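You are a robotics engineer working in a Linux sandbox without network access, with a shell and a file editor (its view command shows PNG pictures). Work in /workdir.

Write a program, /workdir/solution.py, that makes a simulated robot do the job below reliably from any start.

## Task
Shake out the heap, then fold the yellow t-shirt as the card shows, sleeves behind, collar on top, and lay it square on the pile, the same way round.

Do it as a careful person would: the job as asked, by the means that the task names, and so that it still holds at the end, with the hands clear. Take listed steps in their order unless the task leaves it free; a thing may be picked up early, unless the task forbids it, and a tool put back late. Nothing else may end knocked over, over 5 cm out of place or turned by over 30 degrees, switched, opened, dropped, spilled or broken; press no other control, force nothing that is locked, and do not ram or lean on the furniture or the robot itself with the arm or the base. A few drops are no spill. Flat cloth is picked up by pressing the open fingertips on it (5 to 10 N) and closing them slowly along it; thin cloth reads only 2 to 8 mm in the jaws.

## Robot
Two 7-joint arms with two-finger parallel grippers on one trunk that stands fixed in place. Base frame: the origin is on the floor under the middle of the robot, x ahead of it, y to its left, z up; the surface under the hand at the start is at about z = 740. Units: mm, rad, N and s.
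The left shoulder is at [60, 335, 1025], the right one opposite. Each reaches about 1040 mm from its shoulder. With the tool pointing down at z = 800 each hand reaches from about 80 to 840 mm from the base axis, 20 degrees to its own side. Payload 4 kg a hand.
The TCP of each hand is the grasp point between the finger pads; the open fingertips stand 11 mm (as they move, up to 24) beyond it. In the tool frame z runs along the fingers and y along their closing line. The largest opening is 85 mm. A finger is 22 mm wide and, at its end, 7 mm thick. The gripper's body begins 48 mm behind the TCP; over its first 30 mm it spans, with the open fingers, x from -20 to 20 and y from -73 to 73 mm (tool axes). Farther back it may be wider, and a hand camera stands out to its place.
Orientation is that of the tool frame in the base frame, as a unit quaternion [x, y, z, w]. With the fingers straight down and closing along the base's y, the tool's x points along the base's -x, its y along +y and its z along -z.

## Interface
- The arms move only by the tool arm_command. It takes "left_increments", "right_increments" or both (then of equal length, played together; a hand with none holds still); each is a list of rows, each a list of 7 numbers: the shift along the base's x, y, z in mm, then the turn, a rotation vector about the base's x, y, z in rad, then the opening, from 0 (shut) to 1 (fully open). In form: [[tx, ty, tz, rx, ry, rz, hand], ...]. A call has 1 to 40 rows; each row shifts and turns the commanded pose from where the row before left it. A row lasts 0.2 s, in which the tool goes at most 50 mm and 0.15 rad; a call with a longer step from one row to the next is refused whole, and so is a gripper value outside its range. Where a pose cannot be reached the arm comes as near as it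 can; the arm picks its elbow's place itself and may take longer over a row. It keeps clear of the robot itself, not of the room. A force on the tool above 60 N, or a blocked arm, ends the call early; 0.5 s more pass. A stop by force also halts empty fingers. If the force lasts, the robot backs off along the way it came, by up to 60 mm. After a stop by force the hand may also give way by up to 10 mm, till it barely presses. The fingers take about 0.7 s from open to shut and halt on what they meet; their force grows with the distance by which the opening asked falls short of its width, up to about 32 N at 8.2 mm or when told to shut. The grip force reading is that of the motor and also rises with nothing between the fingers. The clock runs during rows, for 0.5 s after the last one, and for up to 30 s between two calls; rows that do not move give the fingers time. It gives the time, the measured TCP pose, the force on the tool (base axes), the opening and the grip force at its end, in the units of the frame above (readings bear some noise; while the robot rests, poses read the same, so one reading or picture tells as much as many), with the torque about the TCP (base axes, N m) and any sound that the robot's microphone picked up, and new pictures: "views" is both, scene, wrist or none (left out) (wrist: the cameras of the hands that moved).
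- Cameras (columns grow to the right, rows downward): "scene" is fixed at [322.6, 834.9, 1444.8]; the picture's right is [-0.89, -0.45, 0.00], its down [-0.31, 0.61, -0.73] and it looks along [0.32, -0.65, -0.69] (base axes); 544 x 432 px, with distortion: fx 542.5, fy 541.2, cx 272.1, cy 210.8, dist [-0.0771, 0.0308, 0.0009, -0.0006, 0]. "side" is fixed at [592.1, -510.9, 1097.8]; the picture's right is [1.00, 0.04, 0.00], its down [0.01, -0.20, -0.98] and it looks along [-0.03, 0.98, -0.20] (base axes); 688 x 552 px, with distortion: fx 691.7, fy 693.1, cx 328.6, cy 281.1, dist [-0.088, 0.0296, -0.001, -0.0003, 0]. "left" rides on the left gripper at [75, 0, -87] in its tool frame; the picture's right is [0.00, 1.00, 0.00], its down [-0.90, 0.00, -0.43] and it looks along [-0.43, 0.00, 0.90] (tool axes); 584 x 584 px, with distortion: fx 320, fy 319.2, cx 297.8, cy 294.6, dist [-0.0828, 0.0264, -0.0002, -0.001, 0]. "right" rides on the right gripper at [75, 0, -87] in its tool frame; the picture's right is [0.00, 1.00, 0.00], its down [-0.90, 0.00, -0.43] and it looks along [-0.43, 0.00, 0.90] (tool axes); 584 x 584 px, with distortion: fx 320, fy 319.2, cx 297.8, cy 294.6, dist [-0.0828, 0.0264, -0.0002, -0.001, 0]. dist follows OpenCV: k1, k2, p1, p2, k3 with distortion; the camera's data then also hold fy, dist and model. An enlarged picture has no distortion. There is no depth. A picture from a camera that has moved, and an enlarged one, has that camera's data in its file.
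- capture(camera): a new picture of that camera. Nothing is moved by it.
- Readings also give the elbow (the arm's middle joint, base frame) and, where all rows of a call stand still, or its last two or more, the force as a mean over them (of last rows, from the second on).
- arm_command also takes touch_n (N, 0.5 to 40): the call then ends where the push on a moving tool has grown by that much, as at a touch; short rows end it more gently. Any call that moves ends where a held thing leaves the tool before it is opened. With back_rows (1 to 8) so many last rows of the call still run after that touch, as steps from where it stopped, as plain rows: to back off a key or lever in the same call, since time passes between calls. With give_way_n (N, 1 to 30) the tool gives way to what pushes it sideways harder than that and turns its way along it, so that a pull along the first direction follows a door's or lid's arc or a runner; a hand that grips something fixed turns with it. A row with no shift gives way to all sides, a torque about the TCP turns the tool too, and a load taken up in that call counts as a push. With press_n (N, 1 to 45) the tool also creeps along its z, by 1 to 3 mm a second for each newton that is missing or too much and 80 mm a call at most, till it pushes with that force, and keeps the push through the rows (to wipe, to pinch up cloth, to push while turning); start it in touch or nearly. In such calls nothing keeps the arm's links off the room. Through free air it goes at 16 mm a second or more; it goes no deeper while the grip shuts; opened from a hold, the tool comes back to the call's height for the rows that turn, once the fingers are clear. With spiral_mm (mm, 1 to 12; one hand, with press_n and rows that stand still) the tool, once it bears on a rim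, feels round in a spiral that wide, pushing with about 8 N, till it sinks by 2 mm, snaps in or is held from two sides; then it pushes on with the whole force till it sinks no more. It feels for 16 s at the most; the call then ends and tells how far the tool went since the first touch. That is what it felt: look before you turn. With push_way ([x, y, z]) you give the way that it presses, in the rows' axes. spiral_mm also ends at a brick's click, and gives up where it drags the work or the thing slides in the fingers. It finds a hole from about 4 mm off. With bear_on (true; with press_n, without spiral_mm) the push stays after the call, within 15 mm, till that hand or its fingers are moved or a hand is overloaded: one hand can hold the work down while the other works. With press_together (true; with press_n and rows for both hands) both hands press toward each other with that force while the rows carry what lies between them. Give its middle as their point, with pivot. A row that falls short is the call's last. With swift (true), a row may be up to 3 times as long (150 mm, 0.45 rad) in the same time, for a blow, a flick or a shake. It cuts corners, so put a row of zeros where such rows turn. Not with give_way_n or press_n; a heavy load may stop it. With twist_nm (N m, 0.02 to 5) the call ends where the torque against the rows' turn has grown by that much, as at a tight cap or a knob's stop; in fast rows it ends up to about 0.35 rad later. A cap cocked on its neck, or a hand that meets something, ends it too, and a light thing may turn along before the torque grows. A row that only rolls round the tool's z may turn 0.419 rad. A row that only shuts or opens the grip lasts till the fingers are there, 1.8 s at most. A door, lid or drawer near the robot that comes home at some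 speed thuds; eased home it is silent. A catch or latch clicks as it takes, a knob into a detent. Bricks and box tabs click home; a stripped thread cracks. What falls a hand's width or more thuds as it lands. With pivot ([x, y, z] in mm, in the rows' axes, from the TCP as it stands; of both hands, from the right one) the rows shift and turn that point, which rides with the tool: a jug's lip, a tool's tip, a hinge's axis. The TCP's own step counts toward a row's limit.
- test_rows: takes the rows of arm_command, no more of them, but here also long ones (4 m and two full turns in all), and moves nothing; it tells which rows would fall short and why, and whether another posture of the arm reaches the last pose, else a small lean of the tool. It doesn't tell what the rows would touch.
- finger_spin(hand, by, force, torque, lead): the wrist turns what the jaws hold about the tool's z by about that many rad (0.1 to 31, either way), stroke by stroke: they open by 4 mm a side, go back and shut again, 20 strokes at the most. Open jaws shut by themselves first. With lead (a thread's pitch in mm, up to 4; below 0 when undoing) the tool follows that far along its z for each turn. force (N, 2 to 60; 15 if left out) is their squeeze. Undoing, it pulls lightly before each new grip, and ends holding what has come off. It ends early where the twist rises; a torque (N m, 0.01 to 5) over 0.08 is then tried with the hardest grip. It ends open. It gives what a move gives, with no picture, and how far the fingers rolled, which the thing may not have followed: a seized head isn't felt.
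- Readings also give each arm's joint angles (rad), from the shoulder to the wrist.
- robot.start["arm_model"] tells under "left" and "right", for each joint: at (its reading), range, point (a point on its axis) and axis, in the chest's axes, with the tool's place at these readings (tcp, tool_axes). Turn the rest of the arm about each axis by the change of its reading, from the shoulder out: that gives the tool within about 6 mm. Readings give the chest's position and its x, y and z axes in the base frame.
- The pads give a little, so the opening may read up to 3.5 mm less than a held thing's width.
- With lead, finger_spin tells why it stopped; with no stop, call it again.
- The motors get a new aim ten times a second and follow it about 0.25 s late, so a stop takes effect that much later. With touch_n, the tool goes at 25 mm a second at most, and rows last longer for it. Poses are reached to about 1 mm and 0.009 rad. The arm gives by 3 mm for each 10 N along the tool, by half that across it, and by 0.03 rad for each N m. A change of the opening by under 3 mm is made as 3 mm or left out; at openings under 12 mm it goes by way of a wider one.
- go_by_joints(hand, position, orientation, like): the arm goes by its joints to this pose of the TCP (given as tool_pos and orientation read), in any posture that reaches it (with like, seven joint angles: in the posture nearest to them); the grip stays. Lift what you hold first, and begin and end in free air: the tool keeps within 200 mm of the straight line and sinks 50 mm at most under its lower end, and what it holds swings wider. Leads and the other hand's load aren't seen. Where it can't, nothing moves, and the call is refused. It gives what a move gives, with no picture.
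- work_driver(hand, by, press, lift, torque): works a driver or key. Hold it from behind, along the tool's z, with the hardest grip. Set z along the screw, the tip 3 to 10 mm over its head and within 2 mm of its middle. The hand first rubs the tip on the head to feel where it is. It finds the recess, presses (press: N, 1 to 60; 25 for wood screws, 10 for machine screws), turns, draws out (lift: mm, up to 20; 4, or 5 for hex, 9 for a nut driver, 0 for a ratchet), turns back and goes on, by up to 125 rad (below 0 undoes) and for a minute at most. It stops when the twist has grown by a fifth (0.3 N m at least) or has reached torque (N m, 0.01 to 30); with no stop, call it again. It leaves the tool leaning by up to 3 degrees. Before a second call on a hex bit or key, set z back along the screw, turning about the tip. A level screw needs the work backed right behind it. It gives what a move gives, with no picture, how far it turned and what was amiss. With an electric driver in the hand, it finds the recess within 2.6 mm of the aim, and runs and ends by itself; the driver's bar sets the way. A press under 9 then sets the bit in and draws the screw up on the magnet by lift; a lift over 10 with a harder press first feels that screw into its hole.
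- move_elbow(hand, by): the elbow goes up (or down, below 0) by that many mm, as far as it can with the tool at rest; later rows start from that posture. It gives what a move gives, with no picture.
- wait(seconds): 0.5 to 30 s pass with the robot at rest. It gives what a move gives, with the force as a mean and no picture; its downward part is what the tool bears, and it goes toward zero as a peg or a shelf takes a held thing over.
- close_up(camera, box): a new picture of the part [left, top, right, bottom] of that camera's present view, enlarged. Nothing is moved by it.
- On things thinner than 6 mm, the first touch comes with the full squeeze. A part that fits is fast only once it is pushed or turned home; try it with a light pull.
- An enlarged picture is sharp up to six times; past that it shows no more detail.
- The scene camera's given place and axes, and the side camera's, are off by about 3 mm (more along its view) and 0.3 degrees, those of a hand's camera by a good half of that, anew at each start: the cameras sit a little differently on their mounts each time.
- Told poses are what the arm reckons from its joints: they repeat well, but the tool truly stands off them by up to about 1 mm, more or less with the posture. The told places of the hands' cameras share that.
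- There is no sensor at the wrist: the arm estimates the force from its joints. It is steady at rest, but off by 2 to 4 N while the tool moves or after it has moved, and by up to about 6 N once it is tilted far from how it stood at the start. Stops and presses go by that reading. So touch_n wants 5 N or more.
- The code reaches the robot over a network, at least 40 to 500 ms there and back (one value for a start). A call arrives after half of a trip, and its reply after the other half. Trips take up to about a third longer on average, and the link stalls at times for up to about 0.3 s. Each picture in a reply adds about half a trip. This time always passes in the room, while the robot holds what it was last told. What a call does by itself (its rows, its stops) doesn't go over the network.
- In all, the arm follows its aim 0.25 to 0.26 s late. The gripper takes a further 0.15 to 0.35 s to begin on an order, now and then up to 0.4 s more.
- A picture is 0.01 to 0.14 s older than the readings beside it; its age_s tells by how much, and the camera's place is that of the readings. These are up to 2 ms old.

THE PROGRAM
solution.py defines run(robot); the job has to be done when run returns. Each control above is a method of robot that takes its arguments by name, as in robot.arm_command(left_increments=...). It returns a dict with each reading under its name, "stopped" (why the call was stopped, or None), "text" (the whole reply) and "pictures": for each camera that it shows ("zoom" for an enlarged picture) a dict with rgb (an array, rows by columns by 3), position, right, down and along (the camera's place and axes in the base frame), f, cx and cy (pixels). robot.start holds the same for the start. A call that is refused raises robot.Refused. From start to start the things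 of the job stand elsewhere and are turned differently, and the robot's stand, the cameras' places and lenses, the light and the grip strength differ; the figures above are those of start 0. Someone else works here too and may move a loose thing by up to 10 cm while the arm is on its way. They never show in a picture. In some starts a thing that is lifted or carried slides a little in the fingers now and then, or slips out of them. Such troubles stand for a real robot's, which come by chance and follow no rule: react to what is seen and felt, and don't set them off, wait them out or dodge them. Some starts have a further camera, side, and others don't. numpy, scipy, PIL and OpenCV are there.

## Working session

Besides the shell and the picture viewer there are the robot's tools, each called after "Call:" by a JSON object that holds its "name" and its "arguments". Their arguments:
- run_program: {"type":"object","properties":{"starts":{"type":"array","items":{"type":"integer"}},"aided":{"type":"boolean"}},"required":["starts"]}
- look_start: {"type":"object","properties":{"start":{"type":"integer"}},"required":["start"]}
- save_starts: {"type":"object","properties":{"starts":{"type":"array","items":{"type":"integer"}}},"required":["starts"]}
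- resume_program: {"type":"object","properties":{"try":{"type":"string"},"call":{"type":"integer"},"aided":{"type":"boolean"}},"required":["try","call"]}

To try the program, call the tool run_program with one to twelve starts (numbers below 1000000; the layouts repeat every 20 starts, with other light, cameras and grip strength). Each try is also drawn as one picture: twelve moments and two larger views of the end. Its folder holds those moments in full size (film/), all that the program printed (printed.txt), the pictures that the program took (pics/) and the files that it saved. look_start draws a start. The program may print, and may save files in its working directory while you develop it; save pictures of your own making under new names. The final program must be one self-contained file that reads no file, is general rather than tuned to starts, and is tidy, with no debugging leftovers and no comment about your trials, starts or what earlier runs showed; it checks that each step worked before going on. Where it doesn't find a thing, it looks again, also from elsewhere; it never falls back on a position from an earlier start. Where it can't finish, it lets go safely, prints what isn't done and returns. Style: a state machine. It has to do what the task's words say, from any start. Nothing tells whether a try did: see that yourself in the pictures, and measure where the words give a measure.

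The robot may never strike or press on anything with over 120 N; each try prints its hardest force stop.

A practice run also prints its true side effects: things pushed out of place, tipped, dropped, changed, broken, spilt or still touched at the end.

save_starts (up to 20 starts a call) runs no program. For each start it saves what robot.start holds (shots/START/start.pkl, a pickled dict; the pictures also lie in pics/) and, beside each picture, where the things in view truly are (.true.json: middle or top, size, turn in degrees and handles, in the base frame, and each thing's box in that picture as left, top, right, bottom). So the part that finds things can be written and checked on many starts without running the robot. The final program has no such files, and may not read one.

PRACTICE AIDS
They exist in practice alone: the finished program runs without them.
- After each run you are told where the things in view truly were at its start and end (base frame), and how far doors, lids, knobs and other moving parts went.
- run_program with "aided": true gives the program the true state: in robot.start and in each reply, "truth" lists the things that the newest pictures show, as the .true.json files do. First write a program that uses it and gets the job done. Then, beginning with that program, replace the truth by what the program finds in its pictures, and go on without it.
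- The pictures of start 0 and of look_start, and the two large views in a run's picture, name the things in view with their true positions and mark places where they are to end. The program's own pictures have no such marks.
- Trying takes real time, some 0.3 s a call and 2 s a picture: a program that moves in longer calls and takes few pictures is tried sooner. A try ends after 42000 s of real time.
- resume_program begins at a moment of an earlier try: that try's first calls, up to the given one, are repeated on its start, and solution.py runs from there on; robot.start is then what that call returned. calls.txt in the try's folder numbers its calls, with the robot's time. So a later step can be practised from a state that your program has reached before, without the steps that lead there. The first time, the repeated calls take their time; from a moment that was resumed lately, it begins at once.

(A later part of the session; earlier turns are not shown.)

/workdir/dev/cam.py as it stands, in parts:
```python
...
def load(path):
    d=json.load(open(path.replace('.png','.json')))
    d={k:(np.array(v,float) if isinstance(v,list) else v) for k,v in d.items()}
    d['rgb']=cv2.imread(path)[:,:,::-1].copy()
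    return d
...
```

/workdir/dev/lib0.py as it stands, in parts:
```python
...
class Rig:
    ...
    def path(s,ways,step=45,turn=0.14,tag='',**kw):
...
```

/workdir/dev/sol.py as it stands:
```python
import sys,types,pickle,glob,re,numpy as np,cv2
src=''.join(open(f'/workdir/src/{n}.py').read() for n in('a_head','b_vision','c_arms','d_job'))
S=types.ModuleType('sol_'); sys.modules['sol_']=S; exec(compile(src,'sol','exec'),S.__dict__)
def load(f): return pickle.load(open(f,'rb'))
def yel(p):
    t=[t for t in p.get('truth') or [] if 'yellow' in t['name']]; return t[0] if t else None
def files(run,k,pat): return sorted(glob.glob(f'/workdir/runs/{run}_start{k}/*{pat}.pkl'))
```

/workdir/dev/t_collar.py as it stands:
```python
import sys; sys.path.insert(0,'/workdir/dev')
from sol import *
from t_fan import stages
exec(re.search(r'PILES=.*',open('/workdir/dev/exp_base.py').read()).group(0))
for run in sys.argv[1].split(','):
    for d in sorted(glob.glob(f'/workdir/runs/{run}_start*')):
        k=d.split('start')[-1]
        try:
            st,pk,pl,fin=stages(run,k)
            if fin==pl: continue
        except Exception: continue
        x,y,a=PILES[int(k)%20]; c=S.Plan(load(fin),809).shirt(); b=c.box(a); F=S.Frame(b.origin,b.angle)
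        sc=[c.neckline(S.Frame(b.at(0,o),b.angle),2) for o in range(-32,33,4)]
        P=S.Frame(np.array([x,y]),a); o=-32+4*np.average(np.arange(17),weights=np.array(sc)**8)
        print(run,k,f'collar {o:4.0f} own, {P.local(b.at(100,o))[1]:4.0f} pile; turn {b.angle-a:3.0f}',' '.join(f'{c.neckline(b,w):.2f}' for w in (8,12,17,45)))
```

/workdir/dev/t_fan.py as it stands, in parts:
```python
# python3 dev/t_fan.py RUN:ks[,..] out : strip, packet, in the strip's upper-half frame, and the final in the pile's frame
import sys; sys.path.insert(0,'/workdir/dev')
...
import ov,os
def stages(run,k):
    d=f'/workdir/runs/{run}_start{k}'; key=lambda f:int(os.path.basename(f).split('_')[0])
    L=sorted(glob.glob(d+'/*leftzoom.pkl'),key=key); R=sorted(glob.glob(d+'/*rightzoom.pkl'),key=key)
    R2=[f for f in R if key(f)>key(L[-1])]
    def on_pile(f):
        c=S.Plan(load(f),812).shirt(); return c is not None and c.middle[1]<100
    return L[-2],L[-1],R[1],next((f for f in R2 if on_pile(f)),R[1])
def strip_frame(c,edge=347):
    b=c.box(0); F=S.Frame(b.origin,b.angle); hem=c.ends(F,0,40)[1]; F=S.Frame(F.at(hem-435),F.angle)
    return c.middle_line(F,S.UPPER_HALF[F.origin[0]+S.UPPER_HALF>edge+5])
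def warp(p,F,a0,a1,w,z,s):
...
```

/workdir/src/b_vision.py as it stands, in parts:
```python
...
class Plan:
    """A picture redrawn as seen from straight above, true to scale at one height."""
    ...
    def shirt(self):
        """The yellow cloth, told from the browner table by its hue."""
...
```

View /workdir/out/a.png

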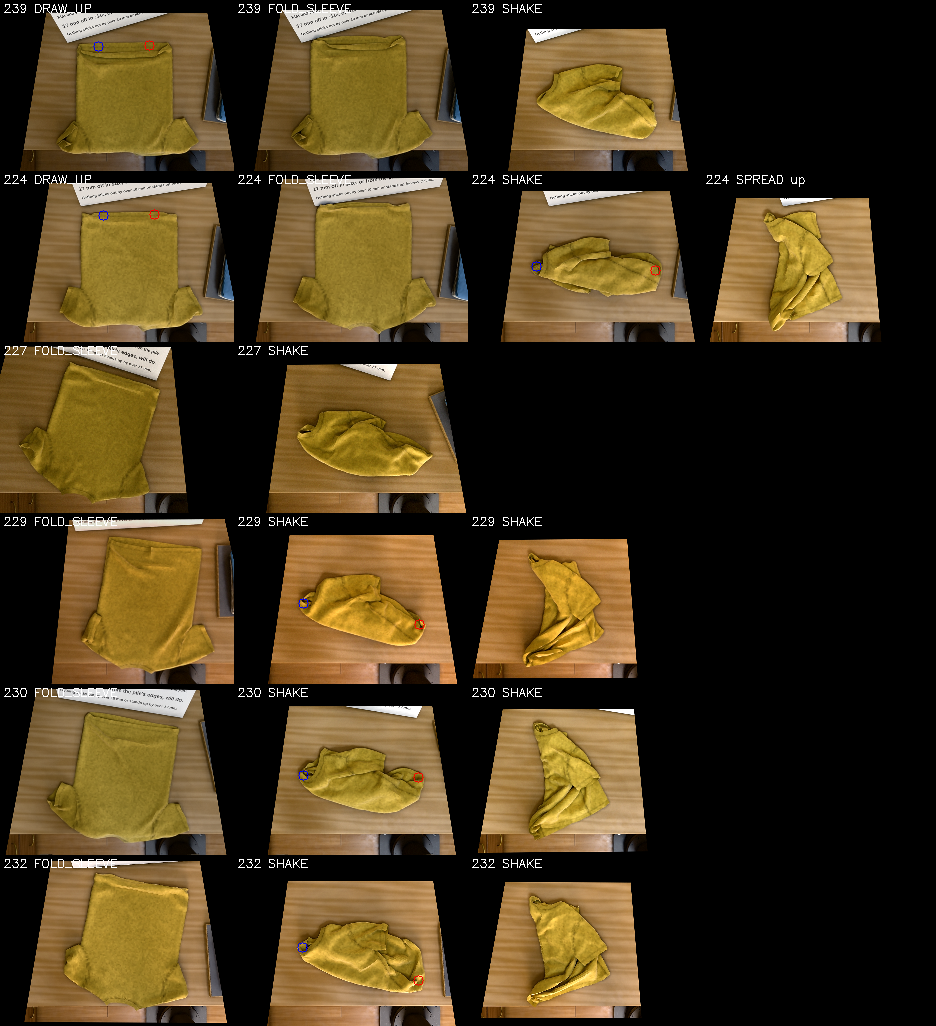

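```bash
cd /workdir/dev; python3 - <<'E'
s=open('t_fan.py').read()
a=s.index('def stages'); b=s.index('def strip_frame')
s=s[:a]+'''def stages(run,k):
    """strip, packet, pile, final; k may end in b for the last fold of a run"""
    last=k.endswith('b'); k=k.rstrip('b')
    d=f'/workdir/runs/{run}_start{k}'; key=lambda f:int(os.path.basename(f).split('_')[0])
    L=sorted(glob.glob(d+'/*leftzoom.pkl'),key=key); R=sorted(glob.glob(d+'/*rightzoom.pkl'),key=key)
    def on_pile(f):
        c=S.Plan(load(f),812).shirt(); return c is not None and c.middle[1]<100
    fin=next((f for f in (R[:1:-1] if last else R[2:]) if on_pile(f)),R[1]); L=[f for f in L if key(f)<key(fin)]
    return L[-2],L[-1],R[1],fin
'''+s[b:]
open('t_fan.py','w').write(s)
E
python3 t_fan.py 023:239,224,227,229,230,232 ../out/a.png 6; python3 t_collar.py 023; python3 t_neat.py 023
```

```text
023 224 collar   13 own,   18 pile; turn   0 0.52 0.81 1.00 1.00
023 227 collar   -9 own,    2 pile; turn   3 0.76 0.77 0.77 0.77
023 229 collar    8 own,   -5 pile; turn  -2 0.80 0.80 0.80 0.80
023 230 collar   -4 own,   -8 pile; turn  -0 0.85 0.85 0.85 0.85
023 232 collar  -16 own,  -26 pile; turn  -3 0.52 0.65 0.74 0.74
023 239 collar  -20 own,  -16 pile; turn   3 0.49 0.51 0.69 0.81
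023 224 size    1   -4 | edges    5   -4   -6    1 | med edges    6   -8   -8    1 | out    0   11    5    3 | blue out    1    7    3    2 fill 0.90 0.92
023 227 size    8    0 | edges   11   -2    4   -1 | med edges   10   -6   -2   -2 | out    2    7    2    8 | blue out    1    7    1    3 fill 0.90 0.93
023 229 size    8   -5 | edges    6    1    8   -7 | med edges    4   -2    4  -10 | out    2   12    3    1 | blue out    1    7    3    3 fill 0.91 0.92
023 230 size   18    5 | edges   10    8    6    0 | med edges    6    4    7   -7 | out    5   11    1    8 | blue out    1    6    3    3 fill 0.88 0.92
023 232 size    2   -3 | edges    8   -4    8   -5 | med edges    7  -11    5   -8 | out    1   12    2    2 | blue out    1    7    2    3 fill 0.92 0.92
023 239 size   12    2 | edges    6    5    4   -1 | med edges    2    3    3   -3 | out    6   10    2    5 | blue out    1    7    2    3 fill 0.89 0.92
```

View /workdir/out/a.png

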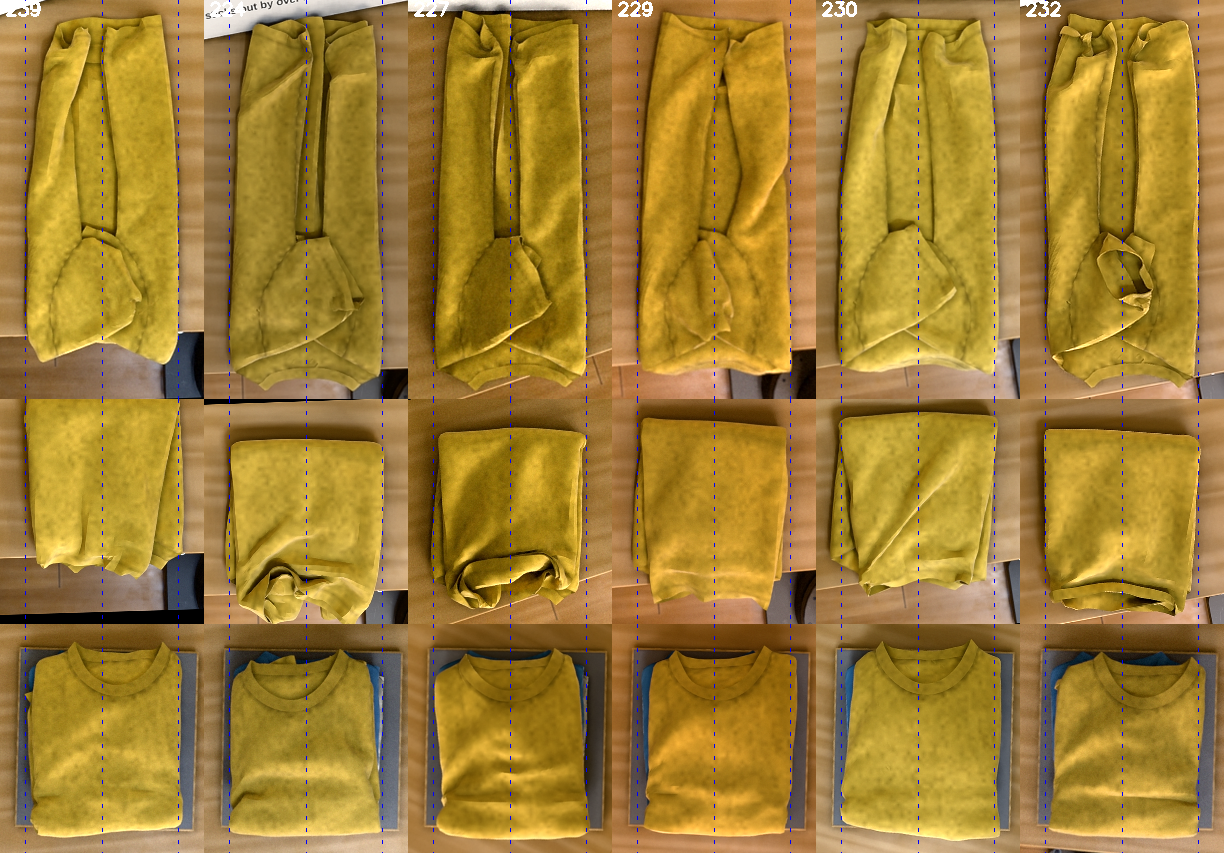

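```bash
cd /workdir; ls; ls dev; wc -l src/*; cat dev/build.sh; cat dev/exp16.py
```

```text
__pycache__
dev
out
pics
runs
shots
solution.py
src
src_009
src_011
src_012
src_013
src_014
src_015
src_016
src_017
src_018
src_019
src_020
src_021
src_022
start0
build.sh
cam.py
conv.py
dry3.py
exp10.py
exp11.py
exp12.py
exp13.py
exp14.py
exp15.py
exp16.py
exp5.py
exp6.py
exp7.py
exp8.py
exp9.py
exp_base.py
exp_t.py
fake.py
fake2.py
lg.py
lib0.py
lib1.py
lib2.py
mk_layouts.py
mont.py
ov.py
p1.py
p2.py
p3.py
raw.py
sheet.py
sol.py
st.py
t_axis.py
t_band.py
t_collar.py
t_corner.py
t_edges.py
t_face.py
t_face2.py
t_fan.py
t_fan2.py
t_fin.py
t_fin2.py
t_halves.py
t_hang.py
t_hang2.py
t_hem.py
t_hem2.py
t_hem3.py
t_hem4.py
t_hemset.py
t_insp.py
t_len.py
t_len2.py
t_neat.py
t_over.py
t_pack.py
t_place.py
t_place2.py
t_place3.py
t_rec.py
t_room.py
t_same.py
t_seg.py
t_seq.py
t_side.py
t_side2.py
t_skew.py
t_st.py
t_strip.py
t_track.py
t_vis.py
v.py
w.py
   79 src/a_head.py
  190 src/b_vision.py
  243 src/c_arms.py
  680 src/d_job.py
 1192 total
#!/bin/bash
cd /workdir; cat src/a_head.py src/b_vision.py src/c_arms.py src/d_job.py > ${OUT:-solution.py}
if [ -n "$1" ]; then cat dev/exp_base.py dev/$1.py >> ${OUT:-solution.py}; fi


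_keep=Spy.keep
def keep(s,r,key,name):
    if key=='zoom': return _keep(s,r,key,name)
    s.calls+=1; return r
Spy.keep=keep
class Exp(Job):
    MAX_REFOLDS=1
    def __init__(self,robot):
        Job.__init__(self,robot); A=self.arms; p0=A.pinch
        def pinch(t,o,**kw):
            say('     targets',{h:np.round(v).astype(int).tolist() for h,v in t.items()}); return p0(t,o,**kw)
        A.pinch=pinch
    def edges(self): return self.cloth.sides(self.top,np.arange(20.,421,40)).round().astype(int).T.tolist()
    def survey(self):
        s=Job.survey(self); say('     pile',rr(self.pile),round(self.pile_top,1),'edge',self.edge,'place',rr(self.flat_place())); return s
    def assess(self):
        s=Job.assess(self); say('     assess',s.name,'hem',rr(self.hem),'face_up',self.face_up,'top',rr(self.top),'area',self.cloth.area)
        if time.time()-_T0>4200 and s in(State.SHAKE,State.SPREAD): print('out of time'); return State.DONE
        return s
    def fold_sleeve(self):
        say('     sleeve',self.side,self.edges()); return Job.fold_sleeve(self)
    def fold_corner(self):
        say('     corner',self.side,'top',rr(self.top),self.edges()); return Job.fold_corner(self)
    def fold_hem(self):
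        say('     strip top',rr(self.top),self.edges())
        s=Job.fold_hem(self); say('     packet',rr(self.cloth.box(self.top.angle))); return s
    def unfold(self):
        self.MAX_REFOLDS=0; return Job.unfold(self)
    def inspect(self):
        s=Job.inspect(self); b=self.cloth.box(self.pile.angle)
        say('     final',rr(b),np.round(self.pile.local(b.origin)),round(wrap(b.angle-self.pile.angle),1))
        if s is State.DONE and not self.visits[State.UNFOLD]: print('forced refold'); return State.UNFOLD
        return s
_nk=Cloth.neckline
def _neckline(self,frame,*a):
    v=_nk(self,frame,*a); say('     neckline',round(v,2),round(frame.angle),*a); return v
Cloth.neckline=_neckline
def run(robot):
    j=Exp(Spy(robot)); j.robot.job=j
    try: j.run()
    except Exception: say(traceback.format_exc()); print('CRASH',traceback.format_exc()[-60:])
    print(f'shakes {j.visits[State.SHAKE]} spreads {j.visits[State.SPREAD]} real {time.time()-_T0:.0f}')
```

```bash
cd /workdir; cat src/a_head.py; cat src/b_vision.py
```

```text
"""Shake out a heaped t-shirt, fold it as the card shows and lay it on the pile.

Lengths are in mm and angles in degrees, in the robot's base frame.
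"""
import contextlib
import enum
import itertools
import math
from dataclasses import dataclass
from functools import partial

import cv2
import numpy as np
from scipy import ndimage
from scipy.spatial.transform import Rotation

HANDS = ("left", "right")
UP = np.array([0.0, 0.0, 1.0])
TABLE = 740.0

# The shirt lying flat; then the folded size and the limits that the card gives.
SHIRT_LENGTH, SHIRT_WIDTH = 440.0, 320.0
SLEEVE_TIP = (90.0, 245.0)          # below the top, and out from the middle
FOLDED_LENGTH, FOLDED_WIDTH = 220.0, 180.0
MOST_OFF, MOST_STICKING_OUT = 17.0, 10.0


# ---------------------------------------------------------------- geometry

def unit(angle):
    return np.array([math.cos(math.radians(angle)), math.sin(math.radians(angle))])


def heading(vector):
    return math.degrees(math.atan2(vector[1], vector[0]))


def wrap(angle, period=360.0):
    return (angle + period / 2) % period - period / 2


def norm(vector):
    return float(np.linalg.norm(vector))


@dataclass
class Frame:
    """A place and a direction on the table; "across" counts to the left of it."""
    origin: np.ndarray
    angle: float

    @property
    def ahead(self):
        return unit(self.angle)

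    @property
    def left(self):
        return unit(self.angle + 90)

    def at(self, along, across=0.0):
        return self.origin + self.ahead * along + self.left * across

    def local(self, points):
        offset = np.asarray(points) - self.origin
        return offset @ self.ahead, offset @ self.left


@dataclass
class Box(Frame):
    """A rectangle about its middle, with its length along the direction."""
    length: float
    width: float

    def distance(self, points):
        along, across = self.local(points)
        return np.hypot(np.maximum(abs(along) - self.length / 2, 0),
                        np.maximum(abs(across) - self.width / 2, 0))


# ------------------------------------------------------------------ vision

PLAN_ORIGIN = np.array([150.0, -350.0])     # plan views: rows are x, columns y, 1 mm each
PLAN_SHAPE = (850, 1350)


def project(picture, points):
    offset = np.asarray(points, np.float32) - np.float32(picture["position"])
    depth = np.maximum(offset @ np.float32(picture["along"]), 1.0)
    u = offset @ np.float32(picture["right"]) / depth
    v = offset @ np.float32(picture["down"]) / depth
    if picture.get("dist") is not None:
        k1, k2, p1, p2 = (float(k) for k in picture["dist"][:4])
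        r2 = np.minimum(u * u + v * v, 3.0)
        gain = 1 + k1 * r2 + k2 * r2 * r2
        u, v = (u * gain + 2 * p1 * u * v + p2 * (r2 + 2 * u * u),
                v * gain + p1 * (r2 + 2 * v * v) + 2 * p2 * u * v)
    pixels = [picture["f"] * u + picture["cx"], picture.get("fy", picture["f"]) * v + picture["cy"]]
    return np.stack(pixels, -1).astype(np.float32)


def largest_patch(mask):
    """The mask's largest patch, without specks and holes."""
    mask = cv2.morphologyEx(mask.astype(np.uint8), cv2.MORPH_OPEN, np.ones((3, 3), np.uint8))
    contours, _ = cv2.findContours(mask, cv2.RETR_EXTERNAL, cv2.CHAIN_APPROX_NONE)
    patch = np.zeros_like(mask)
    if contours:
        cv2.drawContours(patch, [max(contours, key=cv2.contourArea)], -1, 1, -1)
    return patch


def outline_of(mask):
    contours, _ = cv2.findContours(mask, cv2.RETR_EXTERNAL, cv2.CHAIN_APPROX_NONE)
    return max(contours, key=len)[:, 0, ::-1] + PLAN_ORIGIN


def disc(radius):
    return cv2.getStructuringElement(cv2.MORPH_ELLIPSE, (2 * radius + 1,) * 2)


class Plan:
    """A picture redrawn as seen from straight above, true to scale at one height."""

    def __init__(self, picture, height):
        rows, columns = np.indices(PLAN_SHAPE, np.float32)
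        points = np.dstack([rows + PLAN_ORIGIN[0], columns + PLAN_ORIGIN[1], rows * 0 + height])
        self.rgb = cv2.remap(np.float32(picture["rgb"]), project(picture, points), None,
                             cv2.INTER_LINEAR)
        red, green, blue = np.moveaxis(cv2.GaussianBlur(self.rgb, (0, 0), 1.3), -1, 0)
        self.brightness = (red + green + blue) / 3
        self.hue = (green - blue) / np.maximum(red - blue, 10)
        self.warmth = (red - blue) / np.maximum(np.maximum(red, blue), 20)
        self.warm = (self.warmth > 0.3) & (red > 25)

    def wood(self, channel):
        return float(np.percentile(channel[self.warm], 25)) if self.warm.any() else 0.5

    def shirt(self):
        """The yellow cloth, told from the browner table by its hue."""
        wood = self.wood(self.hue)
        yellow = self.hue[self.warm & (self.hue > wood + 0.12)]
        if len(yellow) < 4000:
            return None
        mask = largest_patch(self.warm & (self.hue > (wood + 0.02 + np.median(yellow)) / 2))
        return Cloth(mask, self.rgb) if mask.sum() > 8000 else None

    def pile_top(self):
        mask = largest_patch((self.warmth < -0.25) & (self.brightness > 20))
        return Cloth(mask, self.rgb) if mask.sum() > 15000 else None

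    def card(self):
        """Outline points of the white card; those nearest the robot are its foot."""
        pale = (abs(self.warmth) < 0.6 * self.wood(self.warmth))
        pale &= self.brightness > 1.3 * self.wood(self.brightness)
        pale[:int(600 - PLAN_ORIGIN[0])] = False
        mask = largest_patch(cv2.morphologyEx(pale.astype(np.uint8), cv2.MORPH_CLOSE, disc(3)))
        return outline_of(mask)[::4] if mask.sum() > 1500 else None

    def table_edge(self):
        """The x of the table's near edge: the strongest step that runs all along y."""
        first, last = (int(x - PLAN_ORIGIN[0]) for x in (270, 440))
        columns = slice(int(150 - PLAN_ORIGIN[1]), int(750 - PLAN_ORIGIN[1]))
        colour = np.dstack([self.hue * 3, self.warmth, np.log(self.brightness + 5)])
        colour = ndimage.uniform_filter1d(colour[first - 2:last + 2, columns], 15, axis=1)
        steps = np.median(np.linalg.norm(colour[4:] - colour[:-4], axis=2), axis=1)
        return PLAN_ORIGIN[0] + first + float(np.argmax(steps))


class Cloth:
    """The silhouette of a garment in a plan view, and what can be read from it."""

    def __init__(self, mask, rgb):
        self.mask, self.rgb = mask, rgb
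        self.outline = outline_of(mask)
        self.points = np.argwhere(mask[::4, ::4]) * 4 + PLAN_ORIGIN
        self.middle = self.points.mean(0)
        self.area = float(mask.sum())

    def rounded(self, radius):
        """The outline without tips too slim for a fingertip."""
        return outline_of(largest_patch(cv2.morphologyEx(self.mask, cv2.MORPH_OPEN, disc(radius))))

    def sides(self, frame, stations):
        """Rows of the right and the left edge at these distances along the frame."""
        along, across = frame.local(self.outline)
        slices = [across[abs(along - station) < 3] for station in stations]
        return np.array([(s.min(), s.max()) if len(s) else (0.0, 0.0) for s in slices])

    def ends(self, frame, across, band=9.0):
        """The rear and the front edge on the line that far to the left of the frame."""
        along, lateral = frame.local(self.outline)
        near = along[abs(lateral - across) < band]
        near = near if len(near) else along
        return np.median(near[near < near.min() + 12]), np.median(near[near > near.max() - 12])

    def middle_line(self, frame, stations):
        """That frame, moved to lie midway between the edges at these distances along it."""
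        slope, offset = np.polyfit(stations, self.sides(frame, stations).mean(1), 1)
        return Frame(frame.at(0, offset), frame.angle + math.degrees(math.atan(slope)))

    def grip_points(self, frame, inset, spacing):
        """A left and a right point on the front edge, about its middle."""
        middle = self.sides(frame, [self.ends(frame, 0, 50)[1] - 28]).mean()
        return [frame.at(self.ends(frame, across)[1] - inset, across)
                for across in (middle + spacing / 2, middle - spacing / 2)]

    def box(self, about):
        """The smallest rectangle round the garment, pointing nearest to that angle."""
        centre, size, angle = cv2.minAreaRect(np.float32(self.outline))
        quarters = round(wrap(about - angle) / 90)
        length, width = size[::-1] if quarters % 2 else size
        return Box(np.array(centre), wrap(angle + 90 * quarters), length, width)

    def corners(self, least_x):
        """The corners that stick out beyond that x, from the robot's right to its left."""
        outline = self.rounded(5)
        outline = outline[outline[:, 0] > least_x]
        if len(outline) < 3:
            return []
        hull = cv2.convexHull(np.float32(outline))
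        return sorted(cv2.approxPolyDP(hull, 8, True)[:, 0].astype(float), key=lambda corner: corner[1])

    def hem(self):
        """The middle of the hem, facing out, if the shirt's lower part lies open."""
        depth, best = 120.0, (0.0, None)
        for angle in range(0, 360, 2):
            frame = Frame(self.middle, angle)
            along, across = frame.local(self.points)
            front = np.percentile(along, 99) + 2
            across = across[along > front - depth]
            middle = np.percentile(across, [3, 97]).mean()
            inside = np.count_nonzero(abs(across - middle) < SHIRT_WIDTH / 2)
            overlap = inside / (SHIRT_WIDTH * depth / 16 + len(across) - inside)
            if overlap > best[0]:
                best = (overlap, Frame(frame.at(front, middle), angle))
        overlap, frame = best
        if overlap < 0.92:
            return None
        stations = np.arange(-120.0, 121.0, 20.0)
        slope, front = np.polyfit(stations, [self.ends(frame, s)[1] for s in stations], 1)
        middle = self.sides(frame, [front - 35]).mean()
        return Frame(frame.at(front, middle), wrap(frame.angle - math.degrees(math.atan(slope))))

    def neckline(self, frame, band=45.0):
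        """How clearly (0 to 1) a front neckline shows that opens along the frame, near its line."""
        low, high = (np.int32(f(self.outline, 0) - PLAN_ORIGIN) for f in (np.min, np.max))
        window = np.s_[low[0]:high[0] + 1, low[1]:high[1] + 1]
        light = np.log(self.rgb[window][..., :2].sum(-1) + 8)
        inner = cv2.erode(self.mask, disc(4))[window]
        xx, xy, yy = (ndimage.gaussian_filter(light, 1.6, order=o) for o in ((2, 0), (1, 1), (0, 2)))
        grain = np.median(abs(xx + yy)[inner > 0])
        seams = {}
        for angle in round(frame.angle) + np.arange(110, 251, 5):
            c, s = unit(angle)
            dark = (c * c * xx + 2 * c * s * xy + s * s * yy) / grain
            seams[angle] = np.pad(ndimage.maximum_filter(np.clip(dark / 3 - 0.5, 0, 1) * inner, 5), 80)
        height, width = light.shape
        centres = np.dstack(np.indices(light.shape)) + low + PLAN_ORIGIN
        near_line = abs(frame.local(centres)[1]) < band
        best = 0.0
        for radius in (52, 56, 60, 64, 68):
            arc = []
            for angle, seam in seams.items():
                row, column = np.int32(np.round(unit(angle) * radius)) + 80
                arc.append(seam[row:row + height, column:column + width][near_line])
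            thirds = [part.mean(0) for part in np.array_split(np.array(arc), 3)]
            best = max(best, float(np.min(thirds, 0).max(initial=0)))
        return best
```

```bash
cd /workdir; cat src/c_arms.py
```

```text
# -------------------------------------------------------------------- arms
# A pose is [x, y, z, yaw, lean x, lean y] of the shut fingertips. The hand's camera stands
# on the side of the yaw, the jaws close across it, and the fingers point toward the lean.

SHOULDERS = {"left": np.array([60.0, 335.0, 1025.0]), "right": np.array([60.0, -335.0, 1025.0])}
UPPER_ARM, FOREARM, WRIST_TO_TIP = 420.8, 314.4, 331.5
USUAL_POSTURES = {"left": [0.0, 0.5, 0.0, 1.3, 0.0, 1.4, 0.0], "right": [0.6, 0.5, 0.0, 1.3, 0.0, 1.4, 0.0]}
TCP_TO_TIP = 22.0
FULL_OPENING = 85.0


class Trouble(Exception):
    """A step didn't go as meant; the hands may still hold cloth."""


class Missed(Trouble):
    """A pinch caught too little; the shirt still lies where it did."""


class Slipped(Trouble):
    """Cloth left a hand before it was opened."""


def pose(point, z, yaw, lean=(0.0, 0.0)):
    return np.array([point[0], point[1], z, yaw, lean[0], lean[1]], float)


def shifted(target, sideways=(0.0, 0.0), up=0.0):
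    return target + pose(sideways, up, 0.0)


def tilt_of(lean):
    return Rotation.from_rotvec([lean[1], -lean[0], 0.0], degrees=True)


def rotation_of(target):
    return tilt_of(target[4:]) * Rotation.from_euler("ZX", [target[3], 180], degrees=True)


def bearing(hand, point):
    return heading(point[:2] - SHOULDERS[hand][:2])


def reachable(hand, target):
    tilt = math.radians(norm(target[4:]))
    fingers = np.append(unit(heading(target[4:])) * math.sin(tilt), -math.cos(tilt))
    arm = target[:3] - WRIST_TO_TIP * fingers - SHOULDERS[hand]
    length = norm(arm)
    if not 270 < length < 717:
        return False
    line = arm / length
    upward = UP - line * line[2]
    along = (length ** 2 + UPPER_ARM ** 2 - FOREARM ** 2) / (2 * length)
    elbow = along * line + upward / norm(upward) * math.sqrt(max(UPPER_ARM ** 2 - along ** 2, 0))
    return (arm - elbow) @ fingers / FOREARM > math.cos(1.98)


def within_reach(hand, target):
    """The pose, leaning away from the shoulder as much more as the arm needs."""
    outward = unit(bearing(hand, target))
    for extra in range(80):
        candidate = target + pose((0, 0), 0, 0, outward * extra)
        if reachable(hand, candidate):
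            return candidate
    return target


def pinch_pose(hand, point, level, yaw, lean=0.0):
    """The reachable pose nearest to that yaw and lean with both fingertips equally low."""
    options = itertools.product(range(-60, 61, 3), range(-30, 67, 2))
    for turn, tilt in sorted(options, key=lambda o: abs(o[0]) + 0.5 * abs(o[1] - lean)):
        candidate = pose(point, level, yaw + turn, unit(yaw + turn) * tilt)
        if abs(yaw + turn - bearing(hand, point)) < 165 and reachable(hand, shifted(candidate, up=8)):
            return candidate
    raise Trouble(f"the {hand} hand can't reach {np.round(point)}")


def finger_length(opening):
    """How far the fingertips stand beyond the TCP; they swing forward as they close."""
    return math.sqrt(57.1 ** 2 - (opening / 2 - 5.4) ** 2) - 32.4


@dataclass
class Way:
    """Poses that hands go to together, in steps of at most that length."""
    poses: dict
    step: float = 45.0
    opening: float = None


class Arms:
    PRESS = 7.0

    def __init__(self, robot):
        self.robot = robot
        self.reading = robot.start
        self.opening = {hand: min(robot.start[hand + "_grip_width"], FULL_OPENING) for hand in HANDS}
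        self.pose = {}
        self.misses = 0
        self.read_poses(HANDS)

    def measured(self, hand):
        rotation = Rotation.from_quat(self.reading[hand + "_orientation"])
        fingers = rotation.apply(UP)
        tip = np.array(self.reading[hand + "_tool_pos"]) + TCP_TO_TIP * fingers
        lean = unit(heading(fingers)) * math.degrees(math.acos(np.clip(-fingers[2], -1, 1)))
        yaw = heading((tilt_of(lean).inv() * rotation).apply([1, 0, 0]))
        if hand in self.pose:
            near = self.pose[hand][3]
        else:
            roll = math.degrees(self.reading[hand + "_joint angles"][6])
            near = bearing(hand, tip) + (-roll if hand == "left" else roll)
        return pose(tip, tip[2], near + wrap(yaw - near), lean)

    def read_poses(self, hands):
        self.pose.update({hand: self.measured(hand) for hand in hands})

    def send(self, rows, **options):
        for first in range(0, len(next(iter(rows.values()))), 40):
            self.reading = self.robot.arm_command(
                **{hand + "_increments": rows[hand][first:first + 40] for hand in rows}, **options)
            if self.reading["stopped"]:
                self.read_poses(rows)
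                slipped = "left the tool" in self.reading["text"]
                raise (Slipped if slipped else Trouble)(str(self.reading["stopped"]))

    def rows_to(self, hand, target, count):
        poses = np.linspace(self.pose[hand], target, count + 1)
        rotations = [rotation_of(p) for p in poses]
        places = [p[:3] - TCP_TO_TIP * r.apply(UP) for p, r in zip(poses, rotations)]
        return np.array([[*(places[i + 1] - places[i]), *(rotations[i + 1] * rotations[i].inv()).as_rotvec()]
                         for i in range(count)])

    def move(self, *ways, swift=False):
        """Go these ways one after another; tells whether the hands got there."""
        rows = {hand: [] for hand in HANDS if any(hand in way.poses for way in ways)}
        limits = np.array([49.5, 0.147]) * (3 if swift else 1)
        for way in ways:
            targets = {hand: way.poses.get(hand, self.pose[hand]) for hand in rows}
            farthest = max(norm(targets[hand][:3] - self.pose[hand][:3]) for hand in rows)
            count = max(math.ceil(farthest / way.step), 1)
            while True:
                parts = {hand: self.rows_to(hand, targets[hand], count) for hand in rows}
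                sizes = np.linalg.norm(np.vstack(list(parts.values())).reshape(-1, 2, 3), axis=2)
                excess = (sizes / limits).max()
                if excess <= 1:
                    break
                count = max(count + 1, int(count * excess))
            for hand in rows:
                if way.opening is not None and hand in way.poses:
                    self.opening[hand] = way.opening
                rows[hand] += [[*map(float, row), self.opening[hand] / FULL_OPENING] for row in parts[hand]]
                self.pose[hand] = np.array(targets[hand], float)
        self.send(rows, **({"swift": True} if swift else {}))
        if self.shortfall(rows) > 14:
            self.reading = self.robot.wait(seconds=0.6)
            short = self.shortfall(rows)
            self.read_poses(rows)
            return short < 20
        return True

    def shortfall(self, hands):
        return max(norm(self.measured(hand)[:3] - self.pose[hand][:3]) for hand in hands)

    def carry(self, *ways, swift=False):
        """Move with cloth in both hands."""
        if not self.move(*ways, swift=swift):
            raise Trouble("a hand couldn't follow its way")
        self.check_hold(HANDS)

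    def unwind(self):
        """In free air, bring back an arm whose shoulder or wrist has bent through to its other side."""
        for hand in HANDS:
            joints = self.reading[hand + "_joint angles"]
            if min(joints[1], joints[5]) < 0:
                with contextlib.suppress(self.robot.Refused):
                    self.reading = self.robot.go_by_joints(
                        hand=hand, position=list(self.reading[hand + "_tool_pos"]),
                        orientation=list(self.reading[hand + "_orientation"]), like=USUAL_POSTURES[hand])
                self.read_poses([hand])

    def offset(self, hands, sideways=(0.0, 0.0), up=0.0):
        return {hand: within_reach(hand, shifted(self.pose[hand], sideways, up)) for hand in hands}

    def holds(self, hand):
        return self.opening[hand] == 0 and self.reading[hand + "_grip_width"] > 1.0

    def check_hold(self, hands):
        for hand in hands:
            if not self.holds(hand):
                raise Slipped(f"the {hand} hand holds no cloth")

    def tension(self):
        line = self.pose["left"][:3] - self.pose["right"][:3]
        pull = np.subtract(self.reading["right_wrist_force"], self.reading["left_wrist_force"])
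        return float(pull @ line) / norm(line) / 2

    def pinch(self, targets, opening, clearance=100.0, thickness=1.0):
        """Press the open fingertips on the cloth and shut them on at least that thickness."""
        def above(height):
            poses = {}
            for hand, target in targets.items():
                tilt = math.radians(norm(target[4:]))
                lowest = (finger_length(opening) - TCP_TO_TIP) * math.cos(tilt) + 9 * math.sin(tilt)
                poses[hand] = shifted(target, up=height + lowest)
            return poses

        high = {hand: within_reach(hand, target) for hand, target in above(clearance).items()}
        if not self.move(Way(high, opening=opening), Way(above(30)), Way(above(7), step=12)):
            self.misses += 1
            raise Missed("a hand didn't get to the cloth")
        still = [0.0] * 6
        rows = [still + [opening / FULL_OPENING]] * 5 + [still + [0.0]] * 2
        self.opening.update(dict.fromkeys(targets, 0.0))
        self.send(dict.fromkeys(targets, rows), press_n=self.PRESS, push_way=[0, 0, -1])
        self.read_poses(targets)
        for hand in targets:
            if self.reading[hand + "_grip_width"] <= thickness:
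                self.misses += 1
                self.let_go(targets, opening)
                raise Missed(f"the {hand} hand caught too little cloth")
        self.misses = 0

    def let_go(self, hands, opening, sweep=(0.0, 0.0), rise=0.0):
        """Open, brush the pinched edge flat with a low sweep, and lift clear."""
        self.move(Way(self.offset(hands), opening=opening),
                  Way(self.offset(hands, sweep, rise), step=12),
                  Way(self.offset(hands, sweep, rise + 25), step=25),
                  Way(self.offset(hands, sweep, rise + 100)))

    def picture(self, hand, points=None):
        """A picture from that hand's camera, enlarged on those points if any are given."""
        picture = self.robot.capture(camera=hand)["pictures"][hand]
        if points is not None:
            pixels = project(picture, points)
            side = picture["rgb"].shape[0] - 1
            size = min(np.ptp(pixels, axis=0).max(), side)
            corner = np.clip((pixels.min(0) + pixels.max(0) - size) / 2, 0, side - size)
            box = [int(v) for v in (*corner, *(corner + size))]
            picture = self.robot.close_up(camera=hand, box=box)["pictures"]["zoom"]
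        return picture
```

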